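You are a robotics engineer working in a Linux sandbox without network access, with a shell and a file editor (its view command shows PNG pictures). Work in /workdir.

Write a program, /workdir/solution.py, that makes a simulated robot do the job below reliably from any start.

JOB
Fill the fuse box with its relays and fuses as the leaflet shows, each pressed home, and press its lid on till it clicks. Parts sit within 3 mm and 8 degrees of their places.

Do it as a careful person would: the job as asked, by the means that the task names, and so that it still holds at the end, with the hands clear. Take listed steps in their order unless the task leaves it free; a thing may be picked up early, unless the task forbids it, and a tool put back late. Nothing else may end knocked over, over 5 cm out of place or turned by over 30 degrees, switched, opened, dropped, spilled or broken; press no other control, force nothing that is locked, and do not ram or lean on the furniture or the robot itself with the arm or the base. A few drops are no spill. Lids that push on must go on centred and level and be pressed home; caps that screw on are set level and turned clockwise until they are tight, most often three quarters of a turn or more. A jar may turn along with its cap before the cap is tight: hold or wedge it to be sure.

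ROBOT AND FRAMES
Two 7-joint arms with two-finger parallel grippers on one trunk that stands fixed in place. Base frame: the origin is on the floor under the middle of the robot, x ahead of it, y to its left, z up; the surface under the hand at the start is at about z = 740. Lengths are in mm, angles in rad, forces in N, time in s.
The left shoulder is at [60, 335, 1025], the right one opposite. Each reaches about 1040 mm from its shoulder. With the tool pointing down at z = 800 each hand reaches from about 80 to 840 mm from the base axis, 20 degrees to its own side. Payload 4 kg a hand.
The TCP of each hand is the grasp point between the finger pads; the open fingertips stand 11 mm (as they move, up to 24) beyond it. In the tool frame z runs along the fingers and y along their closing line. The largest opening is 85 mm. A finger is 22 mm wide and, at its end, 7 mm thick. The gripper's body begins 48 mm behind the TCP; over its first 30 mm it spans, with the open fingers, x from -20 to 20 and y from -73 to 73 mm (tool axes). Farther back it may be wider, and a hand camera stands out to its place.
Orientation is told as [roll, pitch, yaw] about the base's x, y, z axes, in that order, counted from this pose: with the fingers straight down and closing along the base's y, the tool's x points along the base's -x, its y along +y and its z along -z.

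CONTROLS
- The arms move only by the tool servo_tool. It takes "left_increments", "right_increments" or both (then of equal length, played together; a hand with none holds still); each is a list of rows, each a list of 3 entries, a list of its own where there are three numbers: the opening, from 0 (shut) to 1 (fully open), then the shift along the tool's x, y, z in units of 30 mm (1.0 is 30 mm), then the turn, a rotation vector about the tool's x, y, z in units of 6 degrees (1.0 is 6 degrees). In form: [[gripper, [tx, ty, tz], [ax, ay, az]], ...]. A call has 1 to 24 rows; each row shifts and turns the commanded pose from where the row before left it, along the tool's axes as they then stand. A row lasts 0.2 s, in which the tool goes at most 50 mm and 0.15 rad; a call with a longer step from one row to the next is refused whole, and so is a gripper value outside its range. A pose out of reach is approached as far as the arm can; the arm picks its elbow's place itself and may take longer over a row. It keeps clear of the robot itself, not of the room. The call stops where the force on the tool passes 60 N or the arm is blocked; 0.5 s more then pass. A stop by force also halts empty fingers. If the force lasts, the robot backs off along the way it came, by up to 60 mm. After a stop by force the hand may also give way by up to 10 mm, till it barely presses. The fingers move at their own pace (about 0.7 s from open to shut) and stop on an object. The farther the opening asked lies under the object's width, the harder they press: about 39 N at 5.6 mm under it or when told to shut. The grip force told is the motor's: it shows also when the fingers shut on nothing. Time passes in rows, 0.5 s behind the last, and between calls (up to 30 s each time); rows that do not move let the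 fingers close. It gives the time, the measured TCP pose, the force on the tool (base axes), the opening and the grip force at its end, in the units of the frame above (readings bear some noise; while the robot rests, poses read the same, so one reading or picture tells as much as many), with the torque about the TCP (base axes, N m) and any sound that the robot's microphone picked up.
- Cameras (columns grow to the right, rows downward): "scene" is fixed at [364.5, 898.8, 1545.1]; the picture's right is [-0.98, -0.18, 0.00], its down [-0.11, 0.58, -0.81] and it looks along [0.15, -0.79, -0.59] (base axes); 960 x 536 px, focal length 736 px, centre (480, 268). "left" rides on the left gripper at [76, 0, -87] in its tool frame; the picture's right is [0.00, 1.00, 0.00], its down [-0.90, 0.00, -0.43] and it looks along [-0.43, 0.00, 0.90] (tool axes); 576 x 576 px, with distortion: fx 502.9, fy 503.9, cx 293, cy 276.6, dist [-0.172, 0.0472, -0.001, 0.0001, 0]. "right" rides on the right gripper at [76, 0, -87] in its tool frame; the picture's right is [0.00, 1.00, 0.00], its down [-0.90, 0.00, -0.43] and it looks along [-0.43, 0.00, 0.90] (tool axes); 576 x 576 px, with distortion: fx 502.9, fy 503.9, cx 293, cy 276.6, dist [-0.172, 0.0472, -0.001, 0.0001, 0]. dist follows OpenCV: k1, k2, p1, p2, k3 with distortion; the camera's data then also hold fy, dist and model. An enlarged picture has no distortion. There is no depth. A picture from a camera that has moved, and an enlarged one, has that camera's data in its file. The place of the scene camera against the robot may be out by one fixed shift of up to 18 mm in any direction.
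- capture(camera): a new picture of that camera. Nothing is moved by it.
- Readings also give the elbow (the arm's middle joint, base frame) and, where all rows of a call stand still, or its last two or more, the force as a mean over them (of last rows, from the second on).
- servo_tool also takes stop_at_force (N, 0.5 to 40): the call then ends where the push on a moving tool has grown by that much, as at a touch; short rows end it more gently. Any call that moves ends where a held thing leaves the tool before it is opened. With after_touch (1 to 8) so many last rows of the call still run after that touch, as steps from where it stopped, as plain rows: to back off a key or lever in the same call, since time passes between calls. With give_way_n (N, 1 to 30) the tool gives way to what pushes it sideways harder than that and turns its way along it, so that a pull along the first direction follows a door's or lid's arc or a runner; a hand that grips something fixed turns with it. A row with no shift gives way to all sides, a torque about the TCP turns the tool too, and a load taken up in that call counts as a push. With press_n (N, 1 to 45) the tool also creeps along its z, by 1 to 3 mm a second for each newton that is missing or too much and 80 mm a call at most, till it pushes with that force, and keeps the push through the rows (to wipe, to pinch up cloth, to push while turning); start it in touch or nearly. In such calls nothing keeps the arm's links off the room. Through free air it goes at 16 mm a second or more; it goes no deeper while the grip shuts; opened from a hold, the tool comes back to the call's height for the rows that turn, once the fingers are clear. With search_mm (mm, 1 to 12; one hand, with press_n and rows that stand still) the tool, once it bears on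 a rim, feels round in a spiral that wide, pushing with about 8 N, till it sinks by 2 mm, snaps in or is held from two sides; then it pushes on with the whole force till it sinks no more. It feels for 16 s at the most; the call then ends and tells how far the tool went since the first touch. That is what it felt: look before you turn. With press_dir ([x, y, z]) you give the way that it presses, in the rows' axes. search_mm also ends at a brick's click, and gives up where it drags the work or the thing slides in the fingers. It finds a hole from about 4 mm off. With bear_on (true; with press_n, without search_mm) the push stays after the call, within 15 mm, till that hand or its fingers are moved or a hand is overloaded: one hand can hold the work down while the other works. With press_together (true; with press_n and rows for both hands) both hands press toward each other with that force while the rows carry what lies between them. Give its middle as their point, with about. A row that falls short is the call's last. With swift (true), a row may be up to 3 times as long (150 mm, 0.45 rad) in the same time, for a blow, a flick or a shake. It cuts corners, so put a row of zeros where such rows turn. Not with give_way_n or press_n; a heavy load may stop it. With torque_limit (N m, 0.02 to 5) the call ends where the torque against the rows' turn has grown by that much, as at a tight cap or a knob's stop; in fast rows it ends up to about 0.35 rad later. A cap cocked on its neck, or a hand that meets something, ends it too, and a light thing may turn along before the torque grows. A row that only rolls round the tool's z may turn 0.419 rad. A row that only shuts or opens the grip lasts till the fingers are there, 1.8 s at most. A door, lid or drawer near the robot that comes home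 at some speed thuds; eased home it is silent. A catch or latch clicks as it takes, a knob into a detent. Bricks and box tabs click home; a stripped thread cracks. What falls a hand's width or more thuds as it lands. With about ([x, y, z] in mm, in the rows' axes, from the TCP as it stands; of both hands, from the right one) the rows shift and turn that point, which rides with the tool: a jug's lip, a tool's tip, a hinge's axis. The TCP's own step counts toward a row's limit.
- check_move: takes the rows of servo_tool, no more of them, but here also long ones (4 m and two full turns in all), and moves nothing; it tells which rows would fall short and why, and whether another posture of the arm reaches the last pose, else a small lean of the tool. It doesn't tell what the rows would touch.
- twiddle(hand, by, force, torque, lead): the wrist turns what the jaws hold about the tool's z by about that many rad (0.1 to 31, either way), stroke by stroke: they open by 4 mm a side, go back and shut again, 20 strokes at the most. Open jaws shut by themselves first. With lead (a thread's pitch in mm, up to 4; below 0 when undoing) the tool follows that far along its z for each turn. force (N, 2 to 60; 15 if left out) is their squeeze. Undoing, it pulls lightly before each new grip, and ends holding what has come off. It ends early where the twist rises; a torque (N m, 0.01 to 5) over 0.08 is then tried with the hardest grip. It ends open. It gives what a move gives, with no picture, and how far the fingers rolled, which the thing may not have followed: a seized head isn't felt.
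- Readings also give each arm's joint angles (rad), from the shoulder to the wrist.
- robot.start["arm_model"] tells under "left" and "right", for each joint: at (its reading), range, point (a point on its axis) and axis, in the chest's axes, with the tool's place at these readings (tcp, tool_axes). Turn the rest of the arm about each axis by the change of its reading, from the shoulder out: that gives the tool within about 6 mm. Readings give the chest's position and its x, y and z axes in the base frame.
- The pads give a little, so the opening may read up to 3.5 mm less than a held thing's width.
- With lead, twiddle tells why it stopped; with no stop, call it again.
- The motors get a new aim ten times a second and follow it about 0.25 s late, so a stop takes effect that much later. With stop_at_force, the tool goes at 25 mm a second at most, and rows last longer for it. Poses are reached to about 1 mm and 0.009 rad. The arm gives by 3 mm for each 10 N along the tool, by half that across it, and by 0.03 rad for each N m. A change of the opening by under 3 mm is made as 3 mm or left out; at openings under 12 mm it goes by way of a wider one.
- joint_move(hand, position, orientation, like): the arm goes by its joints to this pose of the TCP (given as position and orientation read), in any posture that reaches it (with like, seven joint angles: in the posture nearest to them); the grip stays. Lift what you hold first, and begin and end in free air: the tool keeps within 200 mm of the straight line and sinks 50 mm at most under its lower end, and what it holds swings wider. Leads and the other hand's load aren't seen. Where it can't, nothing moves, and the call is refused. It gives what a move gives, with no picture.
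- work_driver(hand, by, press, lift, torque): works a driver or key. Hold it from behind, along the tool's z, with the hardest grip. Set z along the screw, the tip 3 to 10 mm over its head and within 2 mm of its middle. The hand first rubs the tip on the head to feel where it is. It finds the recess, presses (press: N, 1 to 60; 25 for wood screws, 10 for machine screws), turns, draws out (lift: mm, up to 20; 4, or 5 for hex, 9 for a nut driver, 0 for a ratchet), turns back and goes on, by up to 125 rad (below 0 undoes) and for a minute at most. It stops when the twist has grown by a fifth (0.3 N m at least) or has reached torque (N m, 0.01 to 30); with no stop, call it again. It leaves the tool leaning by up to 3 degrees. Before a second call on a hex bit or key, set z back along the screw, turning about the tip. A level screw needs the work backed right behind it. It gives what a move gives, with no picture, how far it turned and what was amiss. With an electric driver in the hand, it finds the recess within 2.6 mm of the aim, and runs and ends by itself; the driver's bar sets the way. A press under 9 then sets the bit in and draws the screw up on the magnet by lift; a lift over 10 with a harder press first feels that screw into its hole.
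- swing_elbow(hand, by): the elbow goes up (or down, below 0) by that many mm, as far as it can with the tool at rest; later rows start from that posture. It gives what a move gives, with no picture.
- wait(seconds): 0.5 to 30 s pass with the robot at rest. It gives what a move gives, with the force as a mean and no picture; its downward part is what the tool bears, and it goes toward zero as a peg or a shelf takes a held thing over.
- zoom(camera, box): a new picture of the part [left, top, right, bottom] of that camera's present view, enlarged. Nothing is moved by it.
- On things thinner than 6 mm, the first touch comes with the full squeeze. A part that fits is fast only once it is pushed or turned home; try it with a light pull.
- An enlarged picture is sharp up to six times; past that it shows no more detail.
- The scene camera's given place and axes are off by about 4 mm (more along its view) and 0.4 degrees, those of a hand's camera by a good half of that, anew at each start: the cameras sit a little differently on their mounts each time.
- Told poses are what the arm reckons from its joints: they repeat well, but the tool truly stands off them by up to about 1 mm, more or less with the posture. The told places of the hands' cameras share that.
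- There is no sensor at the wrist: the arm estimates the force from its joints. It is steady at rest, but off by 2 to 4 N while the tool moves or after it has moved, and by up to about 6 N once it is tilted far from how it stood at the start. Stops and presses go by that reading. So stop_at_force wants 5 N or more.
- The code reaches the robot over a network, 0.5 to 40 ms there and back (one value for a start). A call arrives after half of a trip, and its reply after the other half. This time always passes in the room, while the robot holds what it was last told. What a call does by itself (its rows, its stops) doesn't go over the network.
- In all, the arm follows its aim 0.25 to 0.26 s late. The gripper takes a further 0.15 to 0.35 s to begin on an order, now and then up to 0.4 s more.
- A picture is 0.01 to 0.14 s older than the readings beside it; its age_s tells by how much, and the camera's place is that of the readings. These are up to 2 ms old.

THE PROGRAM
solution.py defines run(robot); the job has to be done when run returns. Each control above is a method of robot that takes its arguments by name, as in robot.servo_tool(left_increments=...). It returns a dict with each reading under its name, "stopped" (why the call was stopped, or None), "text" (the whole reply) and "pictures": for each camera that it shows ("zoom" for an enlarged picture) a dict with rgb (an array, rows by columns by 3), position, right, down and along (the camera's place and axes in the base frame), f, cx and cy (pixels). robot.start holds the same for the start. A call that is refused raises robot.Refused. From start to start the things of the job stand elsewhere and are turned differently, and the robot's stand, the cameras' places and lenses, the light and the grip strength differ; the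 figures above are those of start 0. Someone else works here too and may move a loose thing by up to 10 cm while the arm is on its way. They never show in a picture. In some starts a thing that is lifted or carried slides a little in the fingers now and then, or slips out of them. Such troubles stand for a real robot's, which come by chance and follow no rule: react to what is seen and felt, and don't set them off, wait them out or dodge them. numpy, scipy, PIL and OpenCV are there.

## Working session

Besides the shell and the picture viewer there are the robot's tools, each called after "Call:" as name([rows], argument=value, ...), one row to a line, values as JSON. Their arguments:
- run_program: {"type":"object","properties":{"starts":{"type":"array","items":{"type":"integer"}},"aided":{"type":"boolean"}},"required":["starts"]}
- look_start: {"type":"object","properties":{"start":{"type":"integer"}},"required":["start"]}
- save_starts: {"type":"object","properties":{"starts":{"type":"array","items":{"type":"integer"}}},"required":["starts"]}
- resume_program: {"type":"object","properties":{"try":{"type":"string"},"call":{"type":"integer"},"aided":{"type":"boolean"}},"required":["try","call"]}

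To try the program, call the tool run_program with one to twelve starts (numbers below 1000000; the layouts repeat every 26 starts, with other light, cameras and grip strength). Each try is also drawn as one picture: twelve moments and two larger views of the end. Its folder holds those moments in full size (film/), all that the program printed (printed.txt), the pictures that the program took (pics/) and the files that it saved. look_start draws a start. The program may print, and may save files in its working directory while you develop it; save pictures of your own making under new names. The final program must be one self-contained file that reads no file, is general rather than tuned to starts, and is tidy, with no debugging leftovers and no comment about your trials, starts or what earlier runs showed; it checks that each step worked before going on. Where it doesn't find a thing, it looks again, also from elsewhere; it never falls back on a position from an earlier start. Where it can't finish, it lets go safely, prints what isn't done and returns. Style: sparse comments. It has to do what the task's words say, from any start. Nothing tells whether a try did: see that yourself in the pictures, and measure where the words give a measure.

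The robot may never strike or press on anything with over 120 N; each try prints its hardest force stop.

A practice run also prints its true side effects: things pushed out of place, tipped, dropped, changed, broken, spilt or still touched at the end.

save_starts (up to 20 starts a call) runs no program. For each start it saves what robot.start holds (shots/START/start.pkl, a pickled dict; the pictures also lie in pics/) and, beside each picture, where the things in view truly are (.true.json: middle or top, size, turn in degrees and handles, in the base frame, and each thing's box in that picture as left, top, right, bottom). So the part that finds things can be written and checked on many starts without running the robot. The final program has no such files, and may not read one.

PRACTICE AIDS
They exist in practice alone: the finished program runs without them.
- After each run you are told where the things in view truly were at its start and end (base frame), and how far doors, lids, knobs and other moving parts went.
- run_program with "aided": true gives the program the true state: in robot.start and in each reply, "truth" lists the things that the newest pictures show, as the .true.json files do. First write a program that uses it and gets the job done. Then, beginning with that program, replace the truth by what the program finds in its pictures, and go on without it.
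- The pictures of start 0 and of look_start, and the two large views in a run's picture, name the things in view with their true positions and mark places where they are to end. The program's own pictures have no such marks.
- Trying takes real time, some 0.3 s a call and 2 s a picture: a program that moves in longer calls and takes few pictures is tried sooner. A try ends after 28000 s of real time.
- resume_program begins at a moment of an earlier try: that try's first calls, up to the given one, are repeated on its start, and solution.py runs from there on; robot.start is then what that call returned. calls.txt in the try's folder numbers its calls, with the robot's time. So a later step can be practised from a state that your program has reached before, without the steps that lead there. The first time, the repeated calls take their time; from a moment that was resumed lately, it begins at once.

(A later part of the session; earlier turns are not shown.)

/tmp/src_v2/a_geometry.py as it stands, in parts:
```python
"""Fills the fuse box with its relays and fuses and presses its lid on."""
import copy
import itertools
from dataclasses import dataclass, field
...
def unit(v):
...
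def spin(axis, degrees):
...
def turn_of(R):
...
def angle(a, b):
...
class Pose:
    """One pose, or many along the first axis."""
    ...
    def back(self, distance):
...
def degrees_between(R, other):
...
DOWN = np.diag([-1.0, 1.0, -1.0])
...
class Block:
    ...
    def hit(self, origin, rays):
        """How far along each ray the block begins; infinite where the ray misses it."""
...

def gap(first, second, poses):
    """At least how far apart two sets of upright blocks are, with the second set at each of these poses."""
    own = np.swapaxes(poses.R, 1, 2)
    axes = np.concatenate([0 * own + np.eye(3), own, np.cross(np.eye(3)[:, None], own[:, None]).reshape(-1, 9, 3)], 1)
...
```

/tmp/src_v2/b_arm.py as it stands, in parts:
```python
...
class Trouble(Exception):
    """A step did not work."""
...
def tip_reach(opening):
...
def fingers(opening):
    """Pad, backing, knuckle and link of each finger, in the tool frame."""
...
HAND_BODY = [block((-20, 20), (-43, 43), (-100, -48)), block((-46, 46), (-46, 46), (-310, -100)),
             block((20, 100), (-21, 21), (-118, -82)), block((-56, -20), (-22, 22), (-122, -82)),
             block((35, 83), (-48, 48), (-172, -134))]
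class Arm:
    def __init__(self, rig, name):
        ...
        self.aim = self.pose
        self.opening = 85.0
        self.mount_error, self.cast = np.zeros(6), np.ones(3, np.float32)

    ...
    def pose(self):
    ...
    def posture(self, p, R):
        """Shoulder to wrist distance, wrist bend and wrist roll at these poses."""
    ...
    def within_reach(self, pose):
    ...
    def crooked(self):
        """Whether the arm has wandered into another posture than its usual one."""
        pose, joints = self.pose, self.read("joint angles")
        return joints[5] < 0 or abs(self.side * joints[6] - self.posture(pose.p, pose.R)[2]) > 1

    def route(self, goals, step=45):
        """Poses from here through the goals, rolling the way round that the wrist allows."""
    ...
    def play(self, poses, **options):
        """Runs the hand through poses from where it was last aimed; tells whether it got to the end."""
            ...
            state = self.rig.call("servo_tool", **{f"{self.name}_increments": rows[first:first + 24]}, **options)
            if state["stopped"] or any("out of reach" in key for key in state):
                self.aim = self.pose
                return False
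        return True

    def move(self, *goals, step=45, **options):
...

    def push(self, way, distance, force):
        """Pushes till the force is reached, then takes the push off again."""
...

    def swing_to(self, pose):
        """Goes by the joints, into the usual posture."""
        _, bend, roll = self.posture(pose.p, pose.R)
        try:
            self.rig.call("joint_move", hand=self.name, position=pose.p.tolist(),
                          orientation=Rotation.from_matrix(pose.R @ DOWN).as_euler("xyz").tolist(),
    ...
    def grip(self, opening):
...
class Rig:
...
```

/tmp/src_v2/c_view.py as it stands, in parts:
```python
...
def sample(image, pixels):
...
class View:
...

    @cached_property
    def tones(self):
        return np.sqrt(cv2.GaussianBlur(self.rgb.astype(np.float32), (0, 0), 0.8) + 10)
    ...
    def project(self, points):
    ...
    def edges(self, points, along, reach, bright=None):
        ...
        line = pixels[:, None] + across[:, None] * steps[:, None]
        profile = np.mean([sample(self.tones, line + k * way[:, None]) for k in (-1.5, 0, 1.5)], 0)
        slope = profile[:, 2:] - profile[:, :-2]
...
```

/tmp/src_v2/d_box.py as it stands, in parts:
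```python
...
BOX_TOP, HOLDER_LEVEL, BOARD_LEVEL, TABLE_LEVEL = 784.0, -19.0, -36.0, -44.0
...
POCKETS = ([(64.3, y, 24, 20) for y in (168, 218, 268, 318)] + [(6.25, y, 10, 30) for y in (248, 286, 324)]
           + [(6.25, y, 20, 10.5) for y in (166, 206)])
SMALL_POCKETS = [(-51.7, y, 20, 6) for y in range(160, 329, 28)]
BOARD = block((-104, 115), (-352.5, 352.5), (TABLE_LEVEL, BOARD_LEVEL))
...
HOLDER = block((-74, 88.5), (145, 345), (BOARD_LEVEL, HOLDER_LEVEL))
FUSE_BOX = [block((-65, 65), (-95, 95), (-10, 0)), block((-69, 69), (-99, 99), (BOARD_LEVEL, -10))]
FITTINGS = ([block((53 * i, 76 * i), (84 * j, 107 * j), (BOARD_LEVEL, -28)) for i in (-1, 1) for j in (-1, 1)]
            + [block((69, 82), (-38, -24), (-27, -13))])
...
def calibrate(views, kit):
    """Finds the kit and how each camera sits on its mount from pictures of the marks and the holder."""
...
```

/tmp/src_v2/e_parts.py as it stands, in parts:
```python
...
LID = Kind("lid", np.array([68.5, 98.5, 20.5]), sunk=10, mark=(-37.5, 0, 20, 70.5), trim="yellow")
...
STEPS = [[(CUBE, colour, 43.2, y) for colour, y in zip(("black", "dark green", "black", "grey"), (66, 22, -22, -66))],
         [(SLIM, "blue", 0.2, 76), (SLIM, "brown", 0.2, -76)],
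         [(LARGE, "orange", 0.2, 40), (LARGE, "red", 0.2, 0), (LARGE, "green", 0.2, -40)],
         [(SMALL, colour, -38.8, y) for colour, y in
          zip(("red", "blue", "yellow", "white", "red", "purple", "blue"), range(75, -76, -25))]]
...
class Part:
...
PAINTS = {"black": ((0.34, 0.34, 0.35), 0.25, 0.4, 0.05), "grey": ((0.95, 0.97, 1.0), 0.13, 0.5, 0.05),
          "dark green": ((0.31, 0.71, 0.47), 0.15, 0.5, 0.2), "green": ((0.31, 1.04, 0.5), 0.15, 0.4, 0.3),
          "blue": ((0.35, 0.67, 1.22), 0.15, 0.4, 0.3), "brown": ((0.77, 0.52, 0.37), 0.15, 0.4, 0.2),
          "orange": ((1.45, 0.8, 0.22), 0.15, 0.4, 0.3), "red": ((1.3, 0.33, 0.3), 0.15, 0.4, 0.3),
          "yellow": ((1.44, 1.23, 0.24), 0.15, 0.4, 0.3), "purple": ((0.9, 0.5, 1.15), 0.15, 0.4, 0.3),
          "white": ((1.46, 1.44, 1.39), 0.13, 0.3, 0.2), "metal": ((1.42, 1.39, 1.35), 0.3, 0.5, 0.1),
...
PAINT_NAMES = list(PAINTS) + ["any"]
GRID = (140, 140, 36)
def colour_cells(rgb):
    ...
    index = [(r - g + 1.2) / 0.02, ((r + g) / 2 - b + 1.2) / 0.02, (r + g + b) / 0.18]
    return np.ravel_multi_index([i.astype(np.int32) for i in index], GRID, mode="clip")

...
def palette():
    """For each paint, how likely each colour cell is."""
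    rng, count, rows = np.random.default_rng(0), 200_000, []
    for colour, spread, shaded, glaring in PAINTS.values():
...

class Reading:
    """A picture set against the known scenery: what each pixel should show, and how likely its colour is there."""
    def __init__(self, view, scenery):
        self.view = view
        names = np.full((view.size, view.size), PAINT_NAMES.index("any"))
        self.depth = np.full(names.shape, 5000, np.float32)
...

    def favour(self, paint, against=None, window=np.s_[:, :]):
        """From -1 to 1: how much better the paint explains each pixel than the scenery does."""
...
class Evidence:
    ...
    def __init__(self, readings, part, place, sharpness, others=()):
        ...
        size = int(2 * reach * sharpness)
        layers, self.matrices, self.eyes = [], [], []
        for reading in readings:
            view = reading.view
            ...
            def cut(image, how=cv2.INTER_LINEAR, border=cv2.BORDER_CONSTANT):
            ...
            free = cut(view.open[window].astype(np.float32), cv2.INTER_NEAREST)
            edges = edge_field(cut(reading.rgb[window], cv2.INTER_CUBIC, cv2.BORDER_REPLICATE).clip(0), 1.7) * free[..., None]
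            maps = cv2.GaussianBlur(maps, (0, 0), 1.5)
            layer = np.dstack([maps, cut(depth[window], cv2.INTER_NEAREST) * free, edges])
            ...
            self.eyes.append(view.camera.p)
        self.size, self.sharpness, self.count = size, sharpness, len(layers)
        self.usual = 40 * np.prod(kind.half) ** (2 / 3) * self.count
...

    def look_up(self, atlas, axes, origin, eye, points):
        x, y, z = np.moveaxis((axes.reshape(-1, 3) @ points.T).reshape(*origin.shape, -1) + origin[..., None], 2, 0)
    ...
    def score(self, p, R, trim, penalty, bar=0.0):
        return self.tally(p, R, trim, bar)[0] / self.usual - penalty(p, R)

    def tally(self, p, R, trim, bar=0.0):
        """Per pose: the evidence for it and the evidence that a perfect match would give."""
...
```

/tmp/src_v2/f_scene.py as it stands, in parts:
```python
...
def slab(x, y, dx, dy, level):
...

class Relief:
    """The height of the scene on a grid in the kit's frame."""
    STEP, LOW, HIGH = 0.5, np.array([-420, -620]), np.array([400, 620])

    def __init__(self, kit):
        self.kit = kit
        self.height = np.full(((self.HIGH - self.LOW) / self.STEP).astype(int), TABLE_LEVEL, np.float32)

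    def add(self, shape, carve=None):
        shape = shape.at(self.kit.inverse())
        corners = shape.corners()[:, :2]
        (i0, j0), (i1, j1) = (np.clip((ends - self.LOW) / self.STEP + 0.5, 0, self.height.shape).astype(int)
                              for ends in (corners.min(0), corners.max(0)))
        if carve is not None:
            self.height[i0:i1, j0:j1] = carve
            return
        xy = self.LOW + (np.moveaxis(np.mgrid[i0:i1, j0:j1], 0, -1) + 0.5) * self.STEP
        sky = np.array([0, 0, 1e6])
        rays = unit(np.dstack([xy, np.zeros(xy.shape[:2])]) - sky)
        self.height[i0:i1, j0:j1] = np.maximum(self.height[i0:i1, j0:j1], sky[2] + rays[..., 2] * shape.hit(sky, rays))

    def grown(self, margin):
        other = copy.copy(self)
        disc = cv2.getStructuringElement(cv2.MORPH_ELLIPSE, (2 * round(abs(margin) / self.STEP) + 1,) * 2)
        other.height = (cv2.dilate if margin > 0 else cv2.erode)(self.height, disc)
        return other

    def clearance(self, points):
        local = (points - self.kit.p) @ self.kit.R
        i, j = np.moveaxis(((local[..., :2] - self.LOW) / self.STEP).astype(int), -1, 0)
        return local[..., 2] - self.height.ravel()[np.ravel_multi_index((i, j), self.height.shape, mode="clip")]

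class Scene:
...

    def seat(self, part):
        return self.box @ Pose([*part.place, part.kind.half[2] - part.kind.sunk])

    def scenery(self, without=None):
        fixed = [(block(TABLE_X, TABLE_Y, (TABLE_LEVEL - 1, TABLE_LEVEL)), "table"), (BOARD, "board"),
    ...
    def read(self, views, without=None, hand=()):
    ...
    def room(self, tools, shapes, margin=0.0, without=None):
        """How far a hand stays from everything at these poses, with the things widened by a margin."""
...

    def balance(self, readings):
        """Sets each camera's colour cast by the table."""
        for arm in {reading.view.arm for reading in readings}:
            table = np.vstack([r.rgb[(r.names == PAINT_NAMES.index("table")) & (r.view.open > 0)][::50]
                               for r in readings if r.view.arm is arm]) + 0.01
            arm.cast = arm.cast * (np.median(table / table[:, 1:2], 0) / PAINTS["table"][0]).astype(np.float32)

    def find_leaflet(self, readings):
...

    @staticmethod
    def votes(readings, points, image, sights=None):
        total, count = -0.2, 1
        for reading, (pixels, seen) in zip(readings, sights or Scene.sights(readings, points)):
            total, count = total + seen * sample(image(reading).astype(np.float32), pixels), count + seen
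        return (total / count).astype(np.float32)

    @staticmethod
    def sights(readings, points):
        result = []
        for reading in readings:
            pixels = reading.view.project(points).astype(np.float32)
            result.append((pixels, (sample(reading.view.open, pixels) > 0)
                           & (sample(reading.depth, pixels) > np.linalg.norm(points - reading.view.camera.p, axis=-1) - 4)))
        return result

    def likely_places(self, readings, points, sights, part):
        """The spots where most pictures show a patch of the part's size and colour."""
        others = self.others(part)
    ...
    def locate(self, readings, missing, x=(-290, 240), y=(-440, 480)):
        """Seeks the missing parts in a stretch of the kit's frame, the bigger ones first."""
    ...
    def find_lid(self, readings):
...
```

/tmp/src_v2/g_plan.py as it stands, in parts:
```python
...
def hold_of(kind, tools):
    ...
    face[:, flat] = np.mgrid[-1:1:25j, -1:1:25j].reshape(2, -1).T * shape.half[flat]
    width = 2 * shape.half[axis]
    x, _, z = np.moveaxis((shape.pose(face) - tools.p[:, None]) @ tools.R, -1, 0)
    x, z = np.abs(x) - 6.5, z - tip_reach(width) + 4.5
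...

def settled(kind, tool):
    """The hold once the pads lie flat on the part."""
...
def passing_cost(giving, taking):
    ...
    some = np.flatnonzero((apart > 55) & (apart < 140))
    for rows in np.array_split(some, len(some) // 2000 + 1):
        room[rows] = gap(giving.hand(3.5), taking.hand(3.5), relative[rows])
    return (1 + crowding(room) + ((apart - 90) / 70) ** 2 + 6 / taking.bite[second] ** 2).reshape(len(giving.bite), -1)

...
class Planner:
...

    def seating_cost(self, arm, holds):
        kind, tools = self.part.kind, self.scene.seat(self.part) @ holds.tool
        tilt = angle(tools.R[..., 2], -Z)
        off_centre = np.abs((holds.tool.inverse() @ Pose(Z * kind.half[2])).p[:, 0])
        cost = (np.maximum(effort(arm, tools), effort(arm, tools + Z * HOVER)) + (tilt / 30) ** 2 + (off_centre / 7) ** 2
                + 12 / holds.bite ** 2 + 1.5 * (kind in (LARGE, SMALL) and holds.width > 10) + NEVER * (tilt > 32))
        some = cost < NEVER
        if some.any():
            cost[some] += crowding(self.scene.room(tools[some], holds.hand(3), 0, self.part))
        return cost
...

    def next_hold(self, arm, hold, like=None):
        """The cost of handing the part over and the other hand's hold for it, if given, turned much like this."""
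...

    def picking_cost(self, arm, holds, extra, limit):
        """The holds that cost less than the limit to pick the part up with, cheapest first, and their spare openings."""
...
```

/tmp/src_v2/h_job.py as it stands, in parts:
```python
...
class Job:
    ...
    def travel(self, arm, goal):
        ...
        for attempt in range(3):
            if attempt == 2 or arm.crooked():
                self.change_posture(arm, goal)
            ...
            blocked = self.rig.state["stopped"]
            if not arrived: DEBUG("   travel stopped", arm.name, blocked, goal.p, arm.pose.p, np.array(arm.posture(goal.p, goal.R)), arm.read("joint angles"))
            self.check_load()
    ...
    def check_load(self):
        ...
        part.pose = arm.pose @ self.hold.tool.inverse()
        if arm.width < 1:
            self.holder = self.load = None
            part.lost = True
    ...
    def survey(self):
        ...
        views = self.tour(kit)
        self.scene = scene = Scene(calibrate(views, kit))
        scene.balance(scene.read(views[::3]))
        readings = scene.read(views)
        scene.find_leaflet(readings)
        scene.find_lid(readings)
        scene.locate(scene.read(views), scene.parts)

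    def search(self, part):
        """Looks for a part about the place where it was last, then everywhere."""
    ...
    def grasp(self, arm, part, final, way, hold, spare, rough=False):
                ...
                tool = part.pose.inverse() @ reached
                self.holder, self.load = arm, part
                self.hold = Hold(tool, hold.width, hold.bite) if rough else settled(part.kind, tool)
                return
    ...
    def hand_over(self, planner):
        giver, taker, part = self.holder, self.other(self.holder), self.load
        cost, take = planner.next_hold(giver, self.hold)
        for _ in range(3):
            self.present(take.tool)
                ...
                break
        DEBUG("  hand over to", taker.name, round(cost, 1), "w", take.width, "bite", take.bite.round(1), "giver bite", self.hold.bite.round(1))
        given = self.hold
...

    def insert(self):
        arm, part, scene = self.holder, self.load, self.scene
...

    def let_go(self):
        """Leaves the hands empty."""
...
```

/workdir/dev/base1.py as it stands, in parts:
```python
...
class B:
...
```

```bash
cd /workdir; cat > /tmp/ed1.py <<'E'
import re
def sub(f,a,b,n=1):
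    p='/workdir/src/'+f; s=open(p).read()
    assert s.count(a)>=1,(f,a[:60])
    assert n==0 or s.count(a)==n,(f,a[:60],s.count(a))
    open(p,'w').write(s.replace(a,b))
def between(f,a,b,new):
    p='/workdir/src/'+f; s=open(p).read()
    assert s.count(a)==1,(f,a,s.count(a))
    i=s.index(a); j=s.index(b,i+len(a)) if b else len(s)
    open(p,'w').write(s[:i]+new+s[j:])
E
cp /tmp/ed1.py dev/ed.py; cat > /tmp/e.py <<'E'
exec(open('/workdir/dev/ed.py').read())
sub('a_geometry.py','import copy\n','')
sub('a_geometry.py','''def gap(first, second, poses):
    """At least how far apart two sets of upright blocks are, with the second set at each of these poses."""
''','''def in_batches(function, poses, size=400):
    return np.concatenate([function(poses[k:k + size]) for k in range(0, len(poses.p), size)])


def gap(first, second, poses):
    """At least how far apart two sets of upright blocks are, with the second set at each of these poses."""
    if len(poses.p) > 400:
        return in_batches(partial(gap, first, second), poses)
''')
between('c_view.py','''    @cached_property
    def tones''','''    @cached_property
    def open''','')
sub('c_view.py','''        profile = np.mean([sample(self.tones,''','''        tones = np.sqrt(cv2.GaussianBlur(self.rgb.astype(np.float32), (0, 0), 0.8) + 10)
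        profile = np.mean([sample(tones,''')
between('e_parts.py','''    rng, count, rows = np.random.default_rng(0), 200_000, []''','''class Reading''','''    rng, count, table = np.random.default_rng(0), 200_000, np.zeros((len(PAINT_NAMES), np.prod(GRID)), np.float32)
    for row, (colour, spread, shaded, glaring) in zip(table, PAINTS.values()):
        shade = np.where(rng.random(count) < shaded, rng.uniform(0.3, 1, count), np.abs(rng.normal(1, spread, count)))
        glare = rng.exponential(0.025, count) * glaring + (rng.random(count) < glaring) * rng.exponential(0.7, count) ** 2
        lit = (np.outer(shade, colour) * rng.normal(1, 0.017 if spread < 0.3 else 0.03, (count, 3))) ** 2.2 + glare[:, None]
        seen = np.minimum(lit ** (1 / 2.2), rng.uniform(1.4, 2.1, (count, 1))) + rng.normal(0, 0.012, (count, 3))
        counts = np.bincount(colour_cells(seen), minlength=np.prod(GRID)).reshape(GRID).astype(np.float32)
        row += (0.95 * ndimage.gaussian_filter(counts, 0.7) + 0.05 * ndimage.gaussian_filter(counts, 2.5)).ravel() / count
    table[-1] = table[:-1].mean(0)
    return table


''')
sub('e_parts.py','GRID, mode="clip")','GRID, mode="clip").astype(np.int32)')
between('e_parts.py','''        self.view = view
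        names = np.full''','''    def favour''','''        self.view, self.level = view, 1.0
        names = np.full((view.size, view.size), PAINT_NAMES.index("any"), np.uint8)
        self.depth = np.full(names.shape, 5000, np.float32)
        for shape, paint in scenery:
            window, rays = view.window(shape)
            depth = shape.hit(view.camera.p, rays)
            nearer = depth < self.depth[window]
            names[window][nearer], self.depth[window][nearer] = PAINT_NAMES.index(paint), depth[nearer]
        rgb = self.colours()
        plain = {paint: rgb[::4, ::4][((names == PAINT_NAMES.index(paint)) & (view.open > 0))[::4, ::4]]
                 for paint in ("table", "board", "holder")}
        levels = np.concatenate([pixels.sum(-1) / sum(PAINTS[paint][0]) for paint, pixels in plain.items()])
        self.level = float(np.percentile(levels, 60) if len(levels) > 1500 else 1.1 * np.mean(rgb))
        self.table, self.cells = plain["table"] / self.level, colour_cells(rgb / self.level)
        slack = int(np.clip(1.1 * view.f / np.median(self.depth), 1, 12))
        self.usual = np.max([palette()[np.roll(names, shift, (0, 1)), self.cells]
                             for shift in ((0, 0), (slack, slack), (slack, -slack), (-slack, slack), (-slack, -slack))], 0)

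    def colours(self, window=np.s_[:, :]):
        rgb = cv2.GaussianBlur(self.view.rgb[window].astype(np.float32), (0, 0), 0.7)
        return rgb / self.level / (1 + (self.view.arm.cast - 1) * np.clip((255 - rgb.min(-1, keepdims=True)) / 50, 0, 1))

''')
sub('e_parts.py','cut(reading.rgb[window],','cut(reading.colours(window),')
between('f_scene.py','class Relief:','''    def seat(self''','''class Relief:
    """The height of the kit on a grid in its frame, with all that stands up widened by a margin."""
    STEP, LOW, HIGH = 0.5, np.array([-120, -370]), np.array([130, 370])

    def __init__(self, kit, shapes, margin):
        self.kit = kit
        height = np.full(((self.HIGH - self.LOW) / self.STEP).astype(int), TABLE_LEVEL, np.float32)
        for shape in shapes:
            corners = shape.corners()
            (i0, j0), (i1, j1) = ((corners[[0, -1], :2] - self.LOW) / self.STEP + 0.5).astype(int)
            height[i0:i1, j0:j1] = corners[-1, 2]
        disc = cv2.getStructuringElement(cv2.MORPH_ELLIPSE, (2 * round(abs(margin) / self.STEP) + 1,) * 2)
        self.height = (cv2.dilate if margin > 0 else cv2.erode)(height, disc)

    def clearance(self, points):
        local = (points - self.kit.p) @ self.kit.R
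        i, j = np.moveaxis(((local[..., :2] - self.LOW) / self.STEP).astype(int), -1, 0)
        return local[..., 2] - self.height.ravel()[np.ravel_multi_index((i, j), self.height.shape, mode="clip")]


class Scene:
    def __init__(self, kit):
        self.kit, self.box = kit, kit
        self.leaflet, self.lid = None, Part(LID, "black")
        self.parts = [Part(kind, colour, (x, y)) for step in STEPS for kind, colour, x, y in step]
        self.rng = np.random.default_rng(0)
        ground = ([BOARD, *FITTINGS, *FUSE_BOX[::-1], HOLDER] + [slab(*pocket, BOARD_LEVEL) for pocket in POCKETS]
                  + [slab(*pocket, HOLDER_LEVEL - 9.5) for pocket in SMALL_POCKETS])
        self.floor, self.core, self.reach = Relief(kit, [BOARD], -1.5), Relief(kit, ground, -1.5), Relief(kit, ground, 4)

''')
between('f_scene.py','''            table = np.vstack([r.rgb''','''            arm.cast = ''','''            table = np.vstack([reading.table for reading in readings if reading.view.arm is arm]) + 0.01
''')
between('f_scene.py','''    @staticmethod
    def votes''','''    def likely_places''','''    @staticmethod
    def votes(readings, points, image, sights=None):
        total, count = np.float32(-0.2), np.float32(1)
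        for reading, pixels in zip(readings, sights or Scene.sights(readings, points)):
            total, count = total + np.append(image(reading), 0).astype(np.float32)[pixels], count + (pixels >= 0)
        return total / count

    @staticmethod
    def sights(readings, points):
        """For each picture, the number of the pixel that shows each point, or -1."""
        def pixels_of(reading, points):
            view = reading.view
            pixels = np.ravel_multi_index(np.round(view.project(points).T[::-1]).astype(int), view.open.shape, mode="clip").T
            seen = view.open.ravel()[pixels] * reading.depth.ravel()[pixels] > np.linalg.norm(points - view.camera.p, axis=-1) - 4
            return np.where(seen, pixels, -1).astype(np.int32)
        return [np.array([pixels_of(reading, row) for row in points]) for reading in readings]

''')
between('g_plan.py','''    width = 2 * shape.half[axis]
    x, _, z''','''def settled''','''    width, within_face = 2 * shape.half[axis], (shape.half - np.abs(face))[:, flat].min(1)

    def bite(tools):
        x, _, z = np.moveaxis((shape.pose(face) - tools.p[:, None]) @ tools.R, -1, 0)
        x, z = np.abs(x) - 6.5, z - tip_reach(width) + 4.5
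        within_pad = 4.5 - np.hypot(x.clip(0), z.clip(0)) - np.maximum(x, z).clip(None, 0)
        return 2 * np.minimum(within_pad, within_face).max(1).clip(0.1)
    return Hold(tools, width, in_batches(bite, tools))


''')
sub('g_plan.py','''    for rows in np.array_split(some, len(some) // 2000 + 1):
        room[rows] = gap(giving.hand(3.5), taking.hand(3.5), relative[rows])
''','''    room[some] = gap(giving.hand(3.5), taking.hand(3.5), relative[some])
''')
sub('h_job.py','''        readings = scene.read(views)
        scene.find_leaflet(readings)
        scene.find_lid(readings)
''','''        scene.find_leaflet(scene.read(views))
        scene.find_lid(scene.read(views))
''')
E
python /tmp/e.py; sed -i 's/^Rd=sc.read(S); rss(.read.)/Rd=sc.read(S); rss("read")/' dev/m1.py; python dev/m1.py
```

```text
import cur 87 peak 87 0.6
load cur 107 peak 157 0.7
cal cur 122 peak 157 4.2
scene cur 132 peak 157 4.2
palette cur 182 peak 213 5.5
bal cur 182 peak 249 6.1
read cur 291 peak 317 7.8
leaf cur 293 peak 317 8.0
lid cur 289 peak 413 9.7
locate cur 382 peak 423 50.6
free cur 382 peak 423 50.6
black cube relay cur 383 peak 423 51.6
grey cube relay cur 383 peak 423 52.6
orange large fuse cur 383 peak 423 53.8
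red small fuse cur 383 peak 423 54.6
white small fuse cur 383 peak 423 55.1
blue small fuse cur 383 peak 423 55.8
```

```bash
cd /workdir; cat > dev/m2.py <<'E'
exec(open('/workdir/dev/cal.py').read())
import cProfile,pstats
cv2.setNumThreads(1)
OUT=open('/dev/null','w')
vs,arms,kit=loadcal(3); S=[v for v in vs if v.tag in('first','survey')]; del vs
sc=Scene(kit); sc.balance(sc.read(S[::3])); Rd=sc.read(S)
sc.find_leaflet(Rd); sc.find_lid(Rd); del Rd; Rd=sc.read(S)
cProfile.run('sc.locate(Rd,sc.parts)','/tmp/prof'); pstats.Stats('/tmp/prof').sort_stats('tottime').print_stats(14)
E
OMP_NUM_THREADS=1 OPENBLAS_NUM_THREADS=1 python dev/m2.py | cut -c1-150 | tail -22
```

```text
         1763173 function calls in 26.737 seconds

   Ordered by: internal time
   List reduced from 297 to 14 due to restriction <14>

   ncalls  tottime  percall  cumtime  percall filename:lineno(function)
    50755    6.413    0.000    6.413    0.000 {method 'reduce' of 'numpy.ufunc' objects}
      855    3.077    0.004   10.880    0.013 /workdir/src/e_parts.py:257(tally)
     2946    2.634    0.001    2.634    0.001 {remap}
     2490    2.132    0.001    5.080    0.002 /workdir/src/e_parts.py:243(look_up)
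     5769    1.552    0.000    1.553    0.000 /workdir/src/a_geometry.py:113(hit)
     6509    1.287    0.000    3.546    0.001 /workdir/src/c_view.py:42(rays)
     1333    0.860    0.001    0.862    0.001 /workdir/src/e_parts.py:142(favour)
     1684    0.795    0.000    0.795    0.000 {GaussianBlur}
      780    0.543    0.001    1.928    0.002 /workdir/src/e_parts.py:288(body_along)
       14    0.540    0.039    4.650    0.332 /workdir/src/f_scene.py:106(votes)
     2565    0.527    0.000    0.600    0.000 /workdir/src/f_scene.py:29(clearance)
     6571    0.465    0.000    2.099    0.000 /workdir/src/a_geometry.py:16(unit)
    15525    0.406    0.000    0.406    0.000 /workdir/src/c_view.py:38(project)
```

```bash
cd /workdir; cat > /tmp/e.py <<'E'
exec(open('/workdir/dev/ed.py').read())
sub('e_parts.py','''        layers, self.matrices, self.eyes = [], [], []
''','''        self.fills, self.lines = (np.zeros((len(readings) * size, size, n), np.float32) for n in (4, 3))
        self.matrices, self.eyes = [], []
''')
between('e_parts.py','''            maps = cv2.GaussianBlur(maps, (0, 0), 1.5)''','''            lens = ''','''            depth = cut(depth[window], cv2.INTER_NEAREST) * free
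            for atlas, layer in ((self.fills, cv2.GaussianBlur(maps, (0, 0), 1.5)), (self.lines, edges)):
                atlas[len(self.eyes) * size:][1:size - 1, 1:-1] = np.dstack([layer, depth])[1:-1, 1:-1]
''')
between('e_parts.py','''        self.size, self.sharpness, self.count = size''','''    def look_up''','''        self.size, self.sharpness, self.count = size, sharpness, len(self.eyes)
        self.matrices, self.eyes = np.array(self.matrices), np.array(self.eyes)
        self.usual = 40 * np.prod(kind.half) ** (2 / 3) * self.count

''')
sub('e_parts.py','''        return self.tally(p, R, trim, bar)[0] / self.usual - penalty(p, R)''','''        got = in_batches(lambda poses: self.tally(poses.p, poses.R, trim, bar)[0], Pose(p, R), 200)
        return got / self.usual - penalty(p, R)''')
E
python /tmp/e.py; OMP_NUM_THREADS=1 OPENBLAS_NUM_THREADS=1 python dev/m1.py
```

```text
import cur 87 peak 87 0.4
load cur 107 peak 157 0.4
cal cur 122 peak 157 3.5
scene cur 132 peak 157 3.5
palette cur 182 peak 213 4.6
bal cur 190 peak 254 5.3
read cur 291 peak 317 7.1
leaf cur 292 peak 317 7.3
lid cur 303 peak 332 8.6
locate cur 302 peak 410 34.9
free cur 302 peak 410 34.9
black cube relay cur 302 peak 410 35.7
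grey cube relay cur 302 peak 410 36.7
orange large fuse cur 302 peak 410 37.8
red small fuse cur 302 peak 410 38.6
white small fuse cur 302 peak 410 39.2
blue small fuse cur 302 peak 410 39.8
```

```bash
cd /workdir; cat > /tmp/e.py <<'E'
exec(open('/workdir/dev/ed.py').read())
# arm
sub('b_arm.py','''        self.opening = 85.0
''','''        self.opening, self.strayed, self.emptied = 85.0, False, False
''')
between('b_arm.py','''        pose, joints = self.pose, self.read("joint angles")''','''    def route''','''        pose, joints = self.pose, self.read("joint angles")
        return self.strayed or joints[5] < -0.6 or abs(self.side * joints[6] - self.posture(pose.p, pose.R)[2]) > 1.9

''')
between('b_arm.py','''            if state["stopped"] or any(''','''        return True''','''            short = any("out of reach" in key for key in state)
            self.strayed |= short
            self.emptied |= "left the tool" in str(state["stopped"])
            if state["stopped"] or short:
                self.aim = self.pose
                return False
''')
between('b_arm.py','''    def push(self''','''    def swing_to''','''    def push(self, distance, force):
        """Pushes straight down till the force is reached, then takes the push off again."""
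        way = unit(0.3 * self.pose.R[:, 2] - Z)  # the arm gives more along the tool than across it
        if self.move(self.pose + way * distance, step=2, stop_at_force=force):
            self.play([self.pose])

    def feel_in(self, force):
        """Feels about under a downward push; tells whether the held thing has found a way in."""
        self.play([self.aim] * 2, press_n=force, search_mm=4, press_dir=(self.aim.R.T @ -Z).tolist())
        return "sank" in str(self.rig.state["stopped"])

''')
sub('b_arm.py','''        _, bend, roll = self.posture(pose.p, pose.R)
        try:''','''        _, bend, roll = self.posture(pose.p, pose.R)
        self.strayed = False
        try:''')
# scene
sub('f_scene.py','''    def balance(self, readings):''','''    def explore(self, views):
        self.balance(self.read(views[::3]))
        self.find_leaflet(self.read(views))
        self.find_lid(self.read(views))
        self.locate(self.read(views), self.parts)

    def balance(self, readings):''')
between('h_job.py','''        self.scene = scene = Scene(calibrate''','''    def search(''','''        self.scene = Scene(calibrate(views, kit))
        self.scene.explore(views)

''')
# planner
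between('g_plan.py','''    def seating_cost(self''','''        tilt = angle(tools.R[..., 2], -Z)
        off_centre''','''    def seating_cost(self, arm, holds):
        return np.min([self.cost_at(seat, arm, holds) for seat in self.scene.seats(self.part)], 0)

    def best_seat(self, arm, hold):
        return np.argmin([self.cost_at(seat, arm, hold[None])[0] for seat in self.scene.seats(self.part)])

    def cost_at(self, seat, arm, holds):
        kind, tools = self.part.kind, seat @ holds.tool
''')
between('f_scene.py','''    def seat(self, part):''','''    def scenery''','''    def seats(self, part):
        """Where the part belongs; a fuse goes in either way round."""
        return [self.box @ Pose([*part.place, part.kind.half[2] - part.kind.sunk], spin(Z, degrees))
                for degrees in ((0,) if part.kind.mark else (0, 180))]

''')
between('g_plan.py','''    def next_hold(self''','''    def picking_cost''','''    def next_hold(self, arm, hold, extra=lambda tool: 0):
        """The cost of handing the part over, and the other hand's hold for it."""
        costs = self.passing_options(arm, hold[None])[0]
        takers = [holds[k] for holds in self.takers for k in range(len(holds.bite))]
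        if not takers:
            return NEVER, None
        k = np.argmin(costs + [extra(take.tool) for take in takers])
        return costs[k], takers[k]

''')
# job
sub('h_job.py','''            if attempt == 2 or arm.crooked():''','''            if attempt == 2 or arm.crooked():''')
sub('h_job.py','''        if arm.width < 1:
            self.holder = self.load = None''','''        if arm.width < 1 or arm.emptied:
            self.holder = self.load = None''')
sub('h_job.py','''                self.holder, self.load = arm, part
''','''                self.holder, self.load, arm.emptied = arm, part, False
''')
between('h_job.py','''        cost, take = planner.next_hold(giver, self.hold)
''','''        DEBUG("  hand over to"''','''
        def awkward(tool):
            final = part.pose @ tool
            return min(effort(taker, final), 1.5) + degrees_between(final.R, taker.pose.R) / 200

        take = planner.next_hold(giver, self.hold)[1]
        for _ in range(3):
            self.present(take.tool)
            cost, take = planner.next_hold(giver, self.hold, awkward)
            if cost > planner.DETOUR:
                return
            final = part.pose @ take.tool
            if effort(taker, final) < 1.3 and degrees_between(final.R, taker.pose.R) < 70:
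                break
        else:
            self.doubt = ROUGH
            raise Trouble(f"the other hand cannot get at the {part}")
''')
between('h_job.py','''    def insert(self):''','''    def let_go''','''    def measure_load(self, arm):
        """The hand's own camera checks on the part that it holds."""
        part = self.load
        readings = self.scene.read([arm.look(part.pose.p, part.kind.radius * 1.3 + part.kind.pin_length + 8)], part)
        pose, match, lead = self.scene.refine(readings, part, part.pose, between_pads(arm.pose, part.pose, 0.6), 1.5, np.eye(3)[None])
        SHOW("own", readings, part, part.pose, pose, match, lead)

    def insert(self, planner):
        arm, part, scene = self.holder, self.load, self.scene
        way, depth = planner.best_seat(arm, self.hold), part.kind.pin_length + part.kind.sunk
        self.park(self.other(arm))
        self.travel(arm, scene.seats(part)[way] @ self.hold.tool + Z * HOVER)
        if part is scene.lid:
            self.measure_lid(arm)
        else:
            self.measure_box(arm)
            self.measure_load(arm)
        seat = scene.seats(part)[way]
        home = seat @ self.hold.tool
        arm.move(home + Z * (depth + 14), step=8)
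        arm.move(home + Z * (depth + 4), step=4)
        self.rig.heard = False
        DEBUG("   over", (arm.pose.p - home.p) @ home.R, turn_of(arm.pose.R @ home.R.T) * 1e3, "tilt", angle(home.R[:, 2], -Z).round(), "bite", self.hold.bite.round(1), "grip", arm.read("grip_force"))
        arm.move(home, step=1.5, stop_at_force=8)
        DEBUG("   touch", round(arm.pose.p[2] - home.p[2], 1), "of", depth, arm.read("ft_force"), self.rig.heard)
        self.check_load()
        entered = self.rig.heard or arm.feel_in(16) and arm.pose.p[2] - home.p[2] < depth - 2.5
        DEBUG("   search", round(arm.pose.p[2] - home.p[2], 1), arm.read("ft_force"), (arm.pose.p - home.p) * [1, 1, 0] @ home.R, str(self.rig.state["stopped"])[29:70], self.rig.heard, self.rig.state["time"])
        if entered and not self.rig.heard:
            arm.push(arm.pose.p[2] - home.p[2] + 16, 30)
            DEBUG("   push", round(arm.pose.p[2] - home.p[2], 1), (arm.pose.p - home.p) * [1, 1, 0] @ home.R, arm.read("ft_force"), self.rig.heard)
        if entered or self.rig.heard:
            self.release(Z, 2.5)
            part.pose, part.seated = seat, self.rig.heard and part is not scene.lid
            return part.seated or self.press(arm, part)
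        arm.move(arm.within_reach(arm.pose + Z * HOVER), step=8)
        self.doubt, part.lead = self.doubt + 1, 0
        self.check_load()
        raise Trouble(f"the {part} did not go in")

    def press(self, arm, part):
        """Presses a part that stands in its place home with the shut fingertips."""
        head = part.pose(Z * max(b.corners()[:, 2].max() for b in part.kind.blocks))
        sideways = unit(np.cross(head - arm.shoulder, Z))
        lean, yaw = np.array(list(itertools.product((0, 6, 12, 18), range(0, 360, 90))), float).T
        tools = Pose(head, spin(sideways, lean) @ spin(Z, yaw) @ part.pose.R @ DOWN).back(tip_reach(0))
        tools += Z * (tools.R[:, 2, :2] ** 2).sum(1, keepdims=True) ** 0.5 * 7
        cost = (effort(arm, tools) + lean / 10 + degrees_between(tools.R, arm.pose.R) / 300
                + crowding(self.scene.room(tools + 3 * Z, fingers(0) + HAND_BODY, 0, part)))
        home, arm.opening = tools[cost.argmin()], 0
        self.travel(arm, home + Z * 35)
        arm.grip(0)
        arm.move(home + Z * 14, step=6)
        arm.move(home + Z * -3, step=1.5, stop_at_force=7)
        DEBUG("   press from", round(arm.pose.p[2] - home.p[2], 1), "lean", lean[cost.argmin()], bool(self.rig.state["stopped"]), self.rig.heard)
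        if arm.pose.p[2] - home.p[2] < part.kind.pin_length + part.kind.sunk - 1:
            arm.push(arm.pose.p[2] - home.p[2] + 18, 38)
        DEBUG("   pressed", round(arm.pose.p[2] - home.p[2], 1), arm.read("ft_force"), (arm.pose.p - home.p)[:2], self.rig.heard)
        arm.move(home + Z * 45, step=15)
        part.seated, part.lead = self.rig.heard, 0
        if not part.seated:
            part.pose += 4 * Z
            raise Trouble(f"the {part} does not click")

    def advance(self, part, tries):
        """Takes the next step with a part."""
        if not self.holder:
            if part.lost or not part.pose:
                self.search(part)
            return self.pick_up(part, tries)
        self.check_load()
        if self.doubt >= ROUGH:
            return self.put_down()
        planner = Planner(self.scene, self.arms, part)
        onward, take = planner.next_hold(self.holder, self.hold)
        if self.doubt and onward < NEVER:
            self.present(take.tool)
            onward = planner.next_hold(self.holder, self.hold)[0]
        costs = [planner.DETOUR, planner.seating_cost(self.holder, self.hold[None])[0], onward]
        DEBUG("  costs", np.round(costs, 1), "doubt", self.doubt)
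        (self.put_down, partial(self.insert, planner), partial(self.hand_over, planner))[np.argmin(costs)]()

''')
E
python /tmp/e.py; cat > dev/main.py <<'E'


import resource, fcntl, ctypes, functools
cv2.setNumThreads(1)
_look, _init, _run, _call, ZOOMS, CALLS = Arm.look, Job.__init__, run, Rig.call, [0], []
CAP = 2700
class Over(BaseException): pass
def heavy(f):
    @functools.wraps(f)
    def g(*a, **k):
        try: locks = [open(f'/tmp/heavy{i}.lock', 'w') for i in range(2)]
        except OSError: return f(*a, **k)
        for l in locks:
            try: fcntl.flock(l, fcntl.LOCK_EX | fcntl.LOCK_NB); break
            except OSError: pass
        else: fcntl.flock(locks[int(time.time() * 1e6) % 2], fcntl.LOCK_EX)
        try: return f(*a, **k)
        finally:
            try: ctypes.CDLL(None).malloc_trim(0)
            except Exception: pass
            for l in locks: l.close()
    return g
Scene.explore, Scene.find = heavy(Scene.explore), heavy(Scene.find)
def look(self, *a):
    v = _look(self, *a); v.meta = dict(n=ZOOMS[0], arm=self.name, f=v.f, centre=v.centre, tool=(v.tool.p, v.tool.R), width=self.width); ZOOMS[0] += 1
    return v
Arm.look = look
def call(self, control, **k):
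    st = _call(self, control, **k)
    CALLS.append(pickle.dumps(dict(n=len(CALLS) + 1 + ZOOMS[0], control=control, k=k, st={a: b for a, b in st.items() if a not in ('pictures', 'text', 'truth')}, aim={a.name: (a.aim.p, a.aim.R) for a in (self.left, self.right)})))
    if st.get('heard') and str(st['heard']) != 'snap': DEBUG('    heard', st['heard'], st['time'])
    if st['time'] > CAP: raise Over
    return st
Rig.call = call
def init(self, robot):
    global JOB; _init(self, robot); JOB = self
Job.__init__ = init
def run(robot):
    global OUT; OUT = open('debug.txt', 'w')
    import traceback
    try: _run(robot)
    except Over: print('OVER TIME', [str(p) for p in JOB.scene.parts + [JOB.scene.lid] if not p.seated])
    except Exception: DEBUG(traceback.format_exc()); print('CRASH')
    DEBUG('END', JOB.rig.state['time'], 'cpu', time.process_time(), 'rss', resource.getrusage(resource.RUSAGE_SELF).ru_maxrss // 1000)
    dbg_save(); pickle.dump([pickle.loads(c) for c in CALLS], open('calls.pkl', 'wb'))
E
cat dev/stub.py; grep -n "\.seat(" dev/*.py src/*.py | cut -c1-120
```

```text
__name__='x'; exec(open('/workdir/dev/q1.py').read())
import traceback
class Stub:
    Refused=KeyError
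    def __init__(s):
        s.P={'left':Pose([523,147,1015],DOWN),'right':Pose([471,-270,1007],DOWN)}; s.W={'left':85,'right':85}; s.t=0; s.want=0; s.A={n:FakeArm(n) for n in s.P}; s.q={'left':2.49,'right':2.32}; s.start=s.state(); s.pics=0
    def state(s,**k):
        d={'time':round(s.t,1),'stopped':None,**k}
        for n,P in s.P.items(): d.update({n+'_position':P.p,n+'_orientation':Rotation.from_matrix(P.R@DOWN).as_euler('xyz'),n+'_width':s.W[n],n+'_ft_force':[0,0,0],n+'_joint angles':[0]*6+[s.q[n]]})
        return d
    def servo_tool(s,**k):
        for n in s.P:
            for g,t,r in k.get(n+'_increments',[]):
                assert np.linalg.norm(t)*30<50 and np.linalg.norm(r)*np.radians(6)<.15
                P=s.P[n]=s.P[n]@Pose(np.array(t)*30,turn(np.array(r)*np.radians(6))); s.t+=.2
                sp,b,ro=s.A[n].posture(P.p,P.R); q=s.A[n].side*ro; s.q[n]=q+2*np.pi*np.round((s.q[n]-q)/2/np.pi)
                if sp>730 or abs(s.q[n])>3.2 or b>120: print('   !! limit',n,P.p,round(sp),round(b),round(s.q[n],2)); s.q[n]=q
                s.W[n]=g*85 if g else (s.W[n] if s.W[n]==s.want.get(n) else s.want[n])
        s.t+=.5
        return s.state(heard='snap' if k.get('stop_at_force',0)>30 else None)
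    def joint_move(s,hand,position,orientation,like):
        s.P[hand]=Pose(position,Rotation.from_euler('xyz',orientation).as_matrix()@DOWN); s.q[hand]=like[6]; return s.state()
Arm.look=lambda self,*a: setattr(self.rig.robot,'pics',self.rig.robot.pics+1)
Scene.read=lambda *a,**k: []
Scene.refine=lambda self,r,part,guess,*a,**k:(guess,1,1)
SHOW=lambda *a:0
Job.measure_box=Job.measure_lid=lambda *a:0
_g=Job.grasp
def grasp(self,arm,part,final,way,hold,*a): self.rig.robot.want[arm.name]=hold.width-.1; return _g(self,arm,part,final,way,hold,*a)
Job.grasp=grasp
_D=DEBUG
if len(sys.argv)>2: DEBUG=lambda *a: _D(*a) if any(w in str(a[0]) for w in('TROUBLE','STUCK','travel','change')) else 0
for s in map(int,sys.argv[1:]):
    rb=Stub(); rb.want={}; job=Job(rb); job.scene=fastscene(s)[0]; t=time.time()
    job.survey=lambda:job.park(job.rig.left)
    try: job.work()
    except Exception: traceback.print_exc()
    print(s,'robot time',round(rb.t),'pics',rb.pics,'cpu',round(time.time()-t),[str(p) for p in job.scene.parts+[job.scene.lid] if not p.seated],flush=True)
dev/q1.py:31:            todo.remove(p); p.pose=sc.seat(p); p.seated=True
dev/q2.py:16:            todo.remove(p); p.pose=sc.seat(p); p.seated=True
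```

```bash
cd /workdir; cat > /tmp/e.py <<'E'
exec(open('/workdir/dev/ed.py').read())
between('h_job.py','''    def press(self, arm, part):''','''        self.travel(arm, home + Z * 35)''','''    def press(self, part):
        """Presses a part that stands in its place home with the shut fingertips."""
        head = part.pose(Z * max(b.corners()[:, 2].max() for b in part.kind.blocks))
        tools = Pose(head, spin(Z, range(0, 360, 90)) @ part.pose.R @ DOWN).back(tip_reach(0))
        costs = [effort(arm, tools) + degrees_between(tools.R, arm.pose.R) / 300 + np.linalg.norm(arm.pose.p - head) / 300
                 for arm in self.arms]
        which, yaw = np.unravel_index(np.argmin(costs), np.shape(costs))
        arm, home = self.arms[which], tools[yaw]
        self.park(self.other(arm))
        arm.opening = 0
''')
sub('h_job.py','self.press(arm, part)','self.press(part)')
sub('h_job.py','"lean", lean[cost.argmin()], ','arm.name, ')
E
python /tmp/e.py; sed -i 's/sc.seat(p)/sc.seats(p)[0]/' dev/q1.py dev/q2.py
python - <<'E'
s=open('/workdir/dev/stub.py').read()
s=s.replace("return s.state(heard='snap' if k.get('stop_at_force',0)>30 else None)","return s.state(heard='snap' if k.get('stop_at_force',0)>(35 if s.t%2<1 else 29) else None,stopped='sank' if 'search_mm' in k else None)").replace("Job.measure_box=","Job.measure_load=Job.measure_box=").replace("n+'_ft_force':[0,0,0],","n+'_ft_force':[0,0,0],n+'_grip_force':0,")
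open('/workdir/dev/stub.py','w').write(s)
E
ls /tmp/scene*.pkl | wc -l; python dev/stub.py 0 | tail -32 | cut -c1-170
```

```text
24
  hand over to right 2.3 w 5.1 bite 4.7 giver bite 3.6
   grasp off [-0.  0.  0.] [0. 0. 0.] [ 0.  0. -0.] F [0, 0, 0] [0, 0, 0] width 5.0 of 5.1 False
  costs [6. 1. 4.] doubt 0
   over [ -0.    0.  -13.4] [-0.  0.  0.] tilt 0.0 bite 4.7 grip 0
   touch 0.0 of 9.4 [0, 0, 0] False
   search 0.0 [0, 0, 0] [-0.  0.  0.]  False 1120.8
   push -16.0 [-0.  0.  0.] [0, 0, 0] True
red small fuse [ 481.93 -134.08  742.96] t 1126.4
  pick left 7.6 rough w 20.0 bite 4.8 spare 5.5 tilt 0.0
   grasp off [-0.  0. -0.] [0. 0. 0.] [0. 0. 0.] F [0, 0, 0] [0, 0, 0] width 19.9 of 20.0 False
  put down [429.1   48.25 764.28] 75.0
  pick left 3.3  w 19.1 bite 3.1 spare 5.5 tilt 2.0
   grasp off [-0. -0. -0.] [-0. -0.  0.] [-0. -0.  0.] F [0, 0, 0] [0, 0, 0] width 19.0 of 19.1 False
  costs [   6.  1020.5    2.3] doubt 0
  hand over to right 2.3 w 5.1 bite 4.7 giver bite 3.1
   grasp off [ 0. -0.  0.] [-0. -0.  0.] [-0. -0.  0.] F [0, 0, 0] [0, 0, 0] width 5.0 of 5.1 False
  costs [6. 1. 4.] doubt 0
   over [ -0.    0.  -13.4] [ 0. -0. -0.] tilt 0.0 bite 4.7 grip 0
   touch 0.0 of 9.4 [0, 0, 0] False
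   search 0.0 [0, 0, 0] [-0. -0.  0.]  False 1208.5
   push -16.0 [-0.  0.  0.] [0, 0, 0] True
lid t 1214.1
  pick right 0.1  w 16.0 bite 12.2 spare 5.5 tilt 0.0
   grasp off [0. 0. 0.] [-0.  0.  0.] [-0.  0.  0.] F [0, 0, 0] [0, 0, 0] width 15.9 of 16.0 False
  costs [   6.     0.1 1000. ] doubt 0
   over [  0.   0. -14.] [ 0.  0. -0.] tilt 0.0 bite 12.2 grip 0
   touch -0.0 of 10.0 [0, 0, 0] False
   search -0.0 [0, 0, 0] [0. 0. 0.]  False 1247.1
   push -16.0 [0. 0. 0.] [0, 0, 0] True
   press from -3.0 right False True
   pressed -18.0 [0, 0, 0] [ 0. -0.] True
0 robot time 1270 pics 68 cpu 110 []
```

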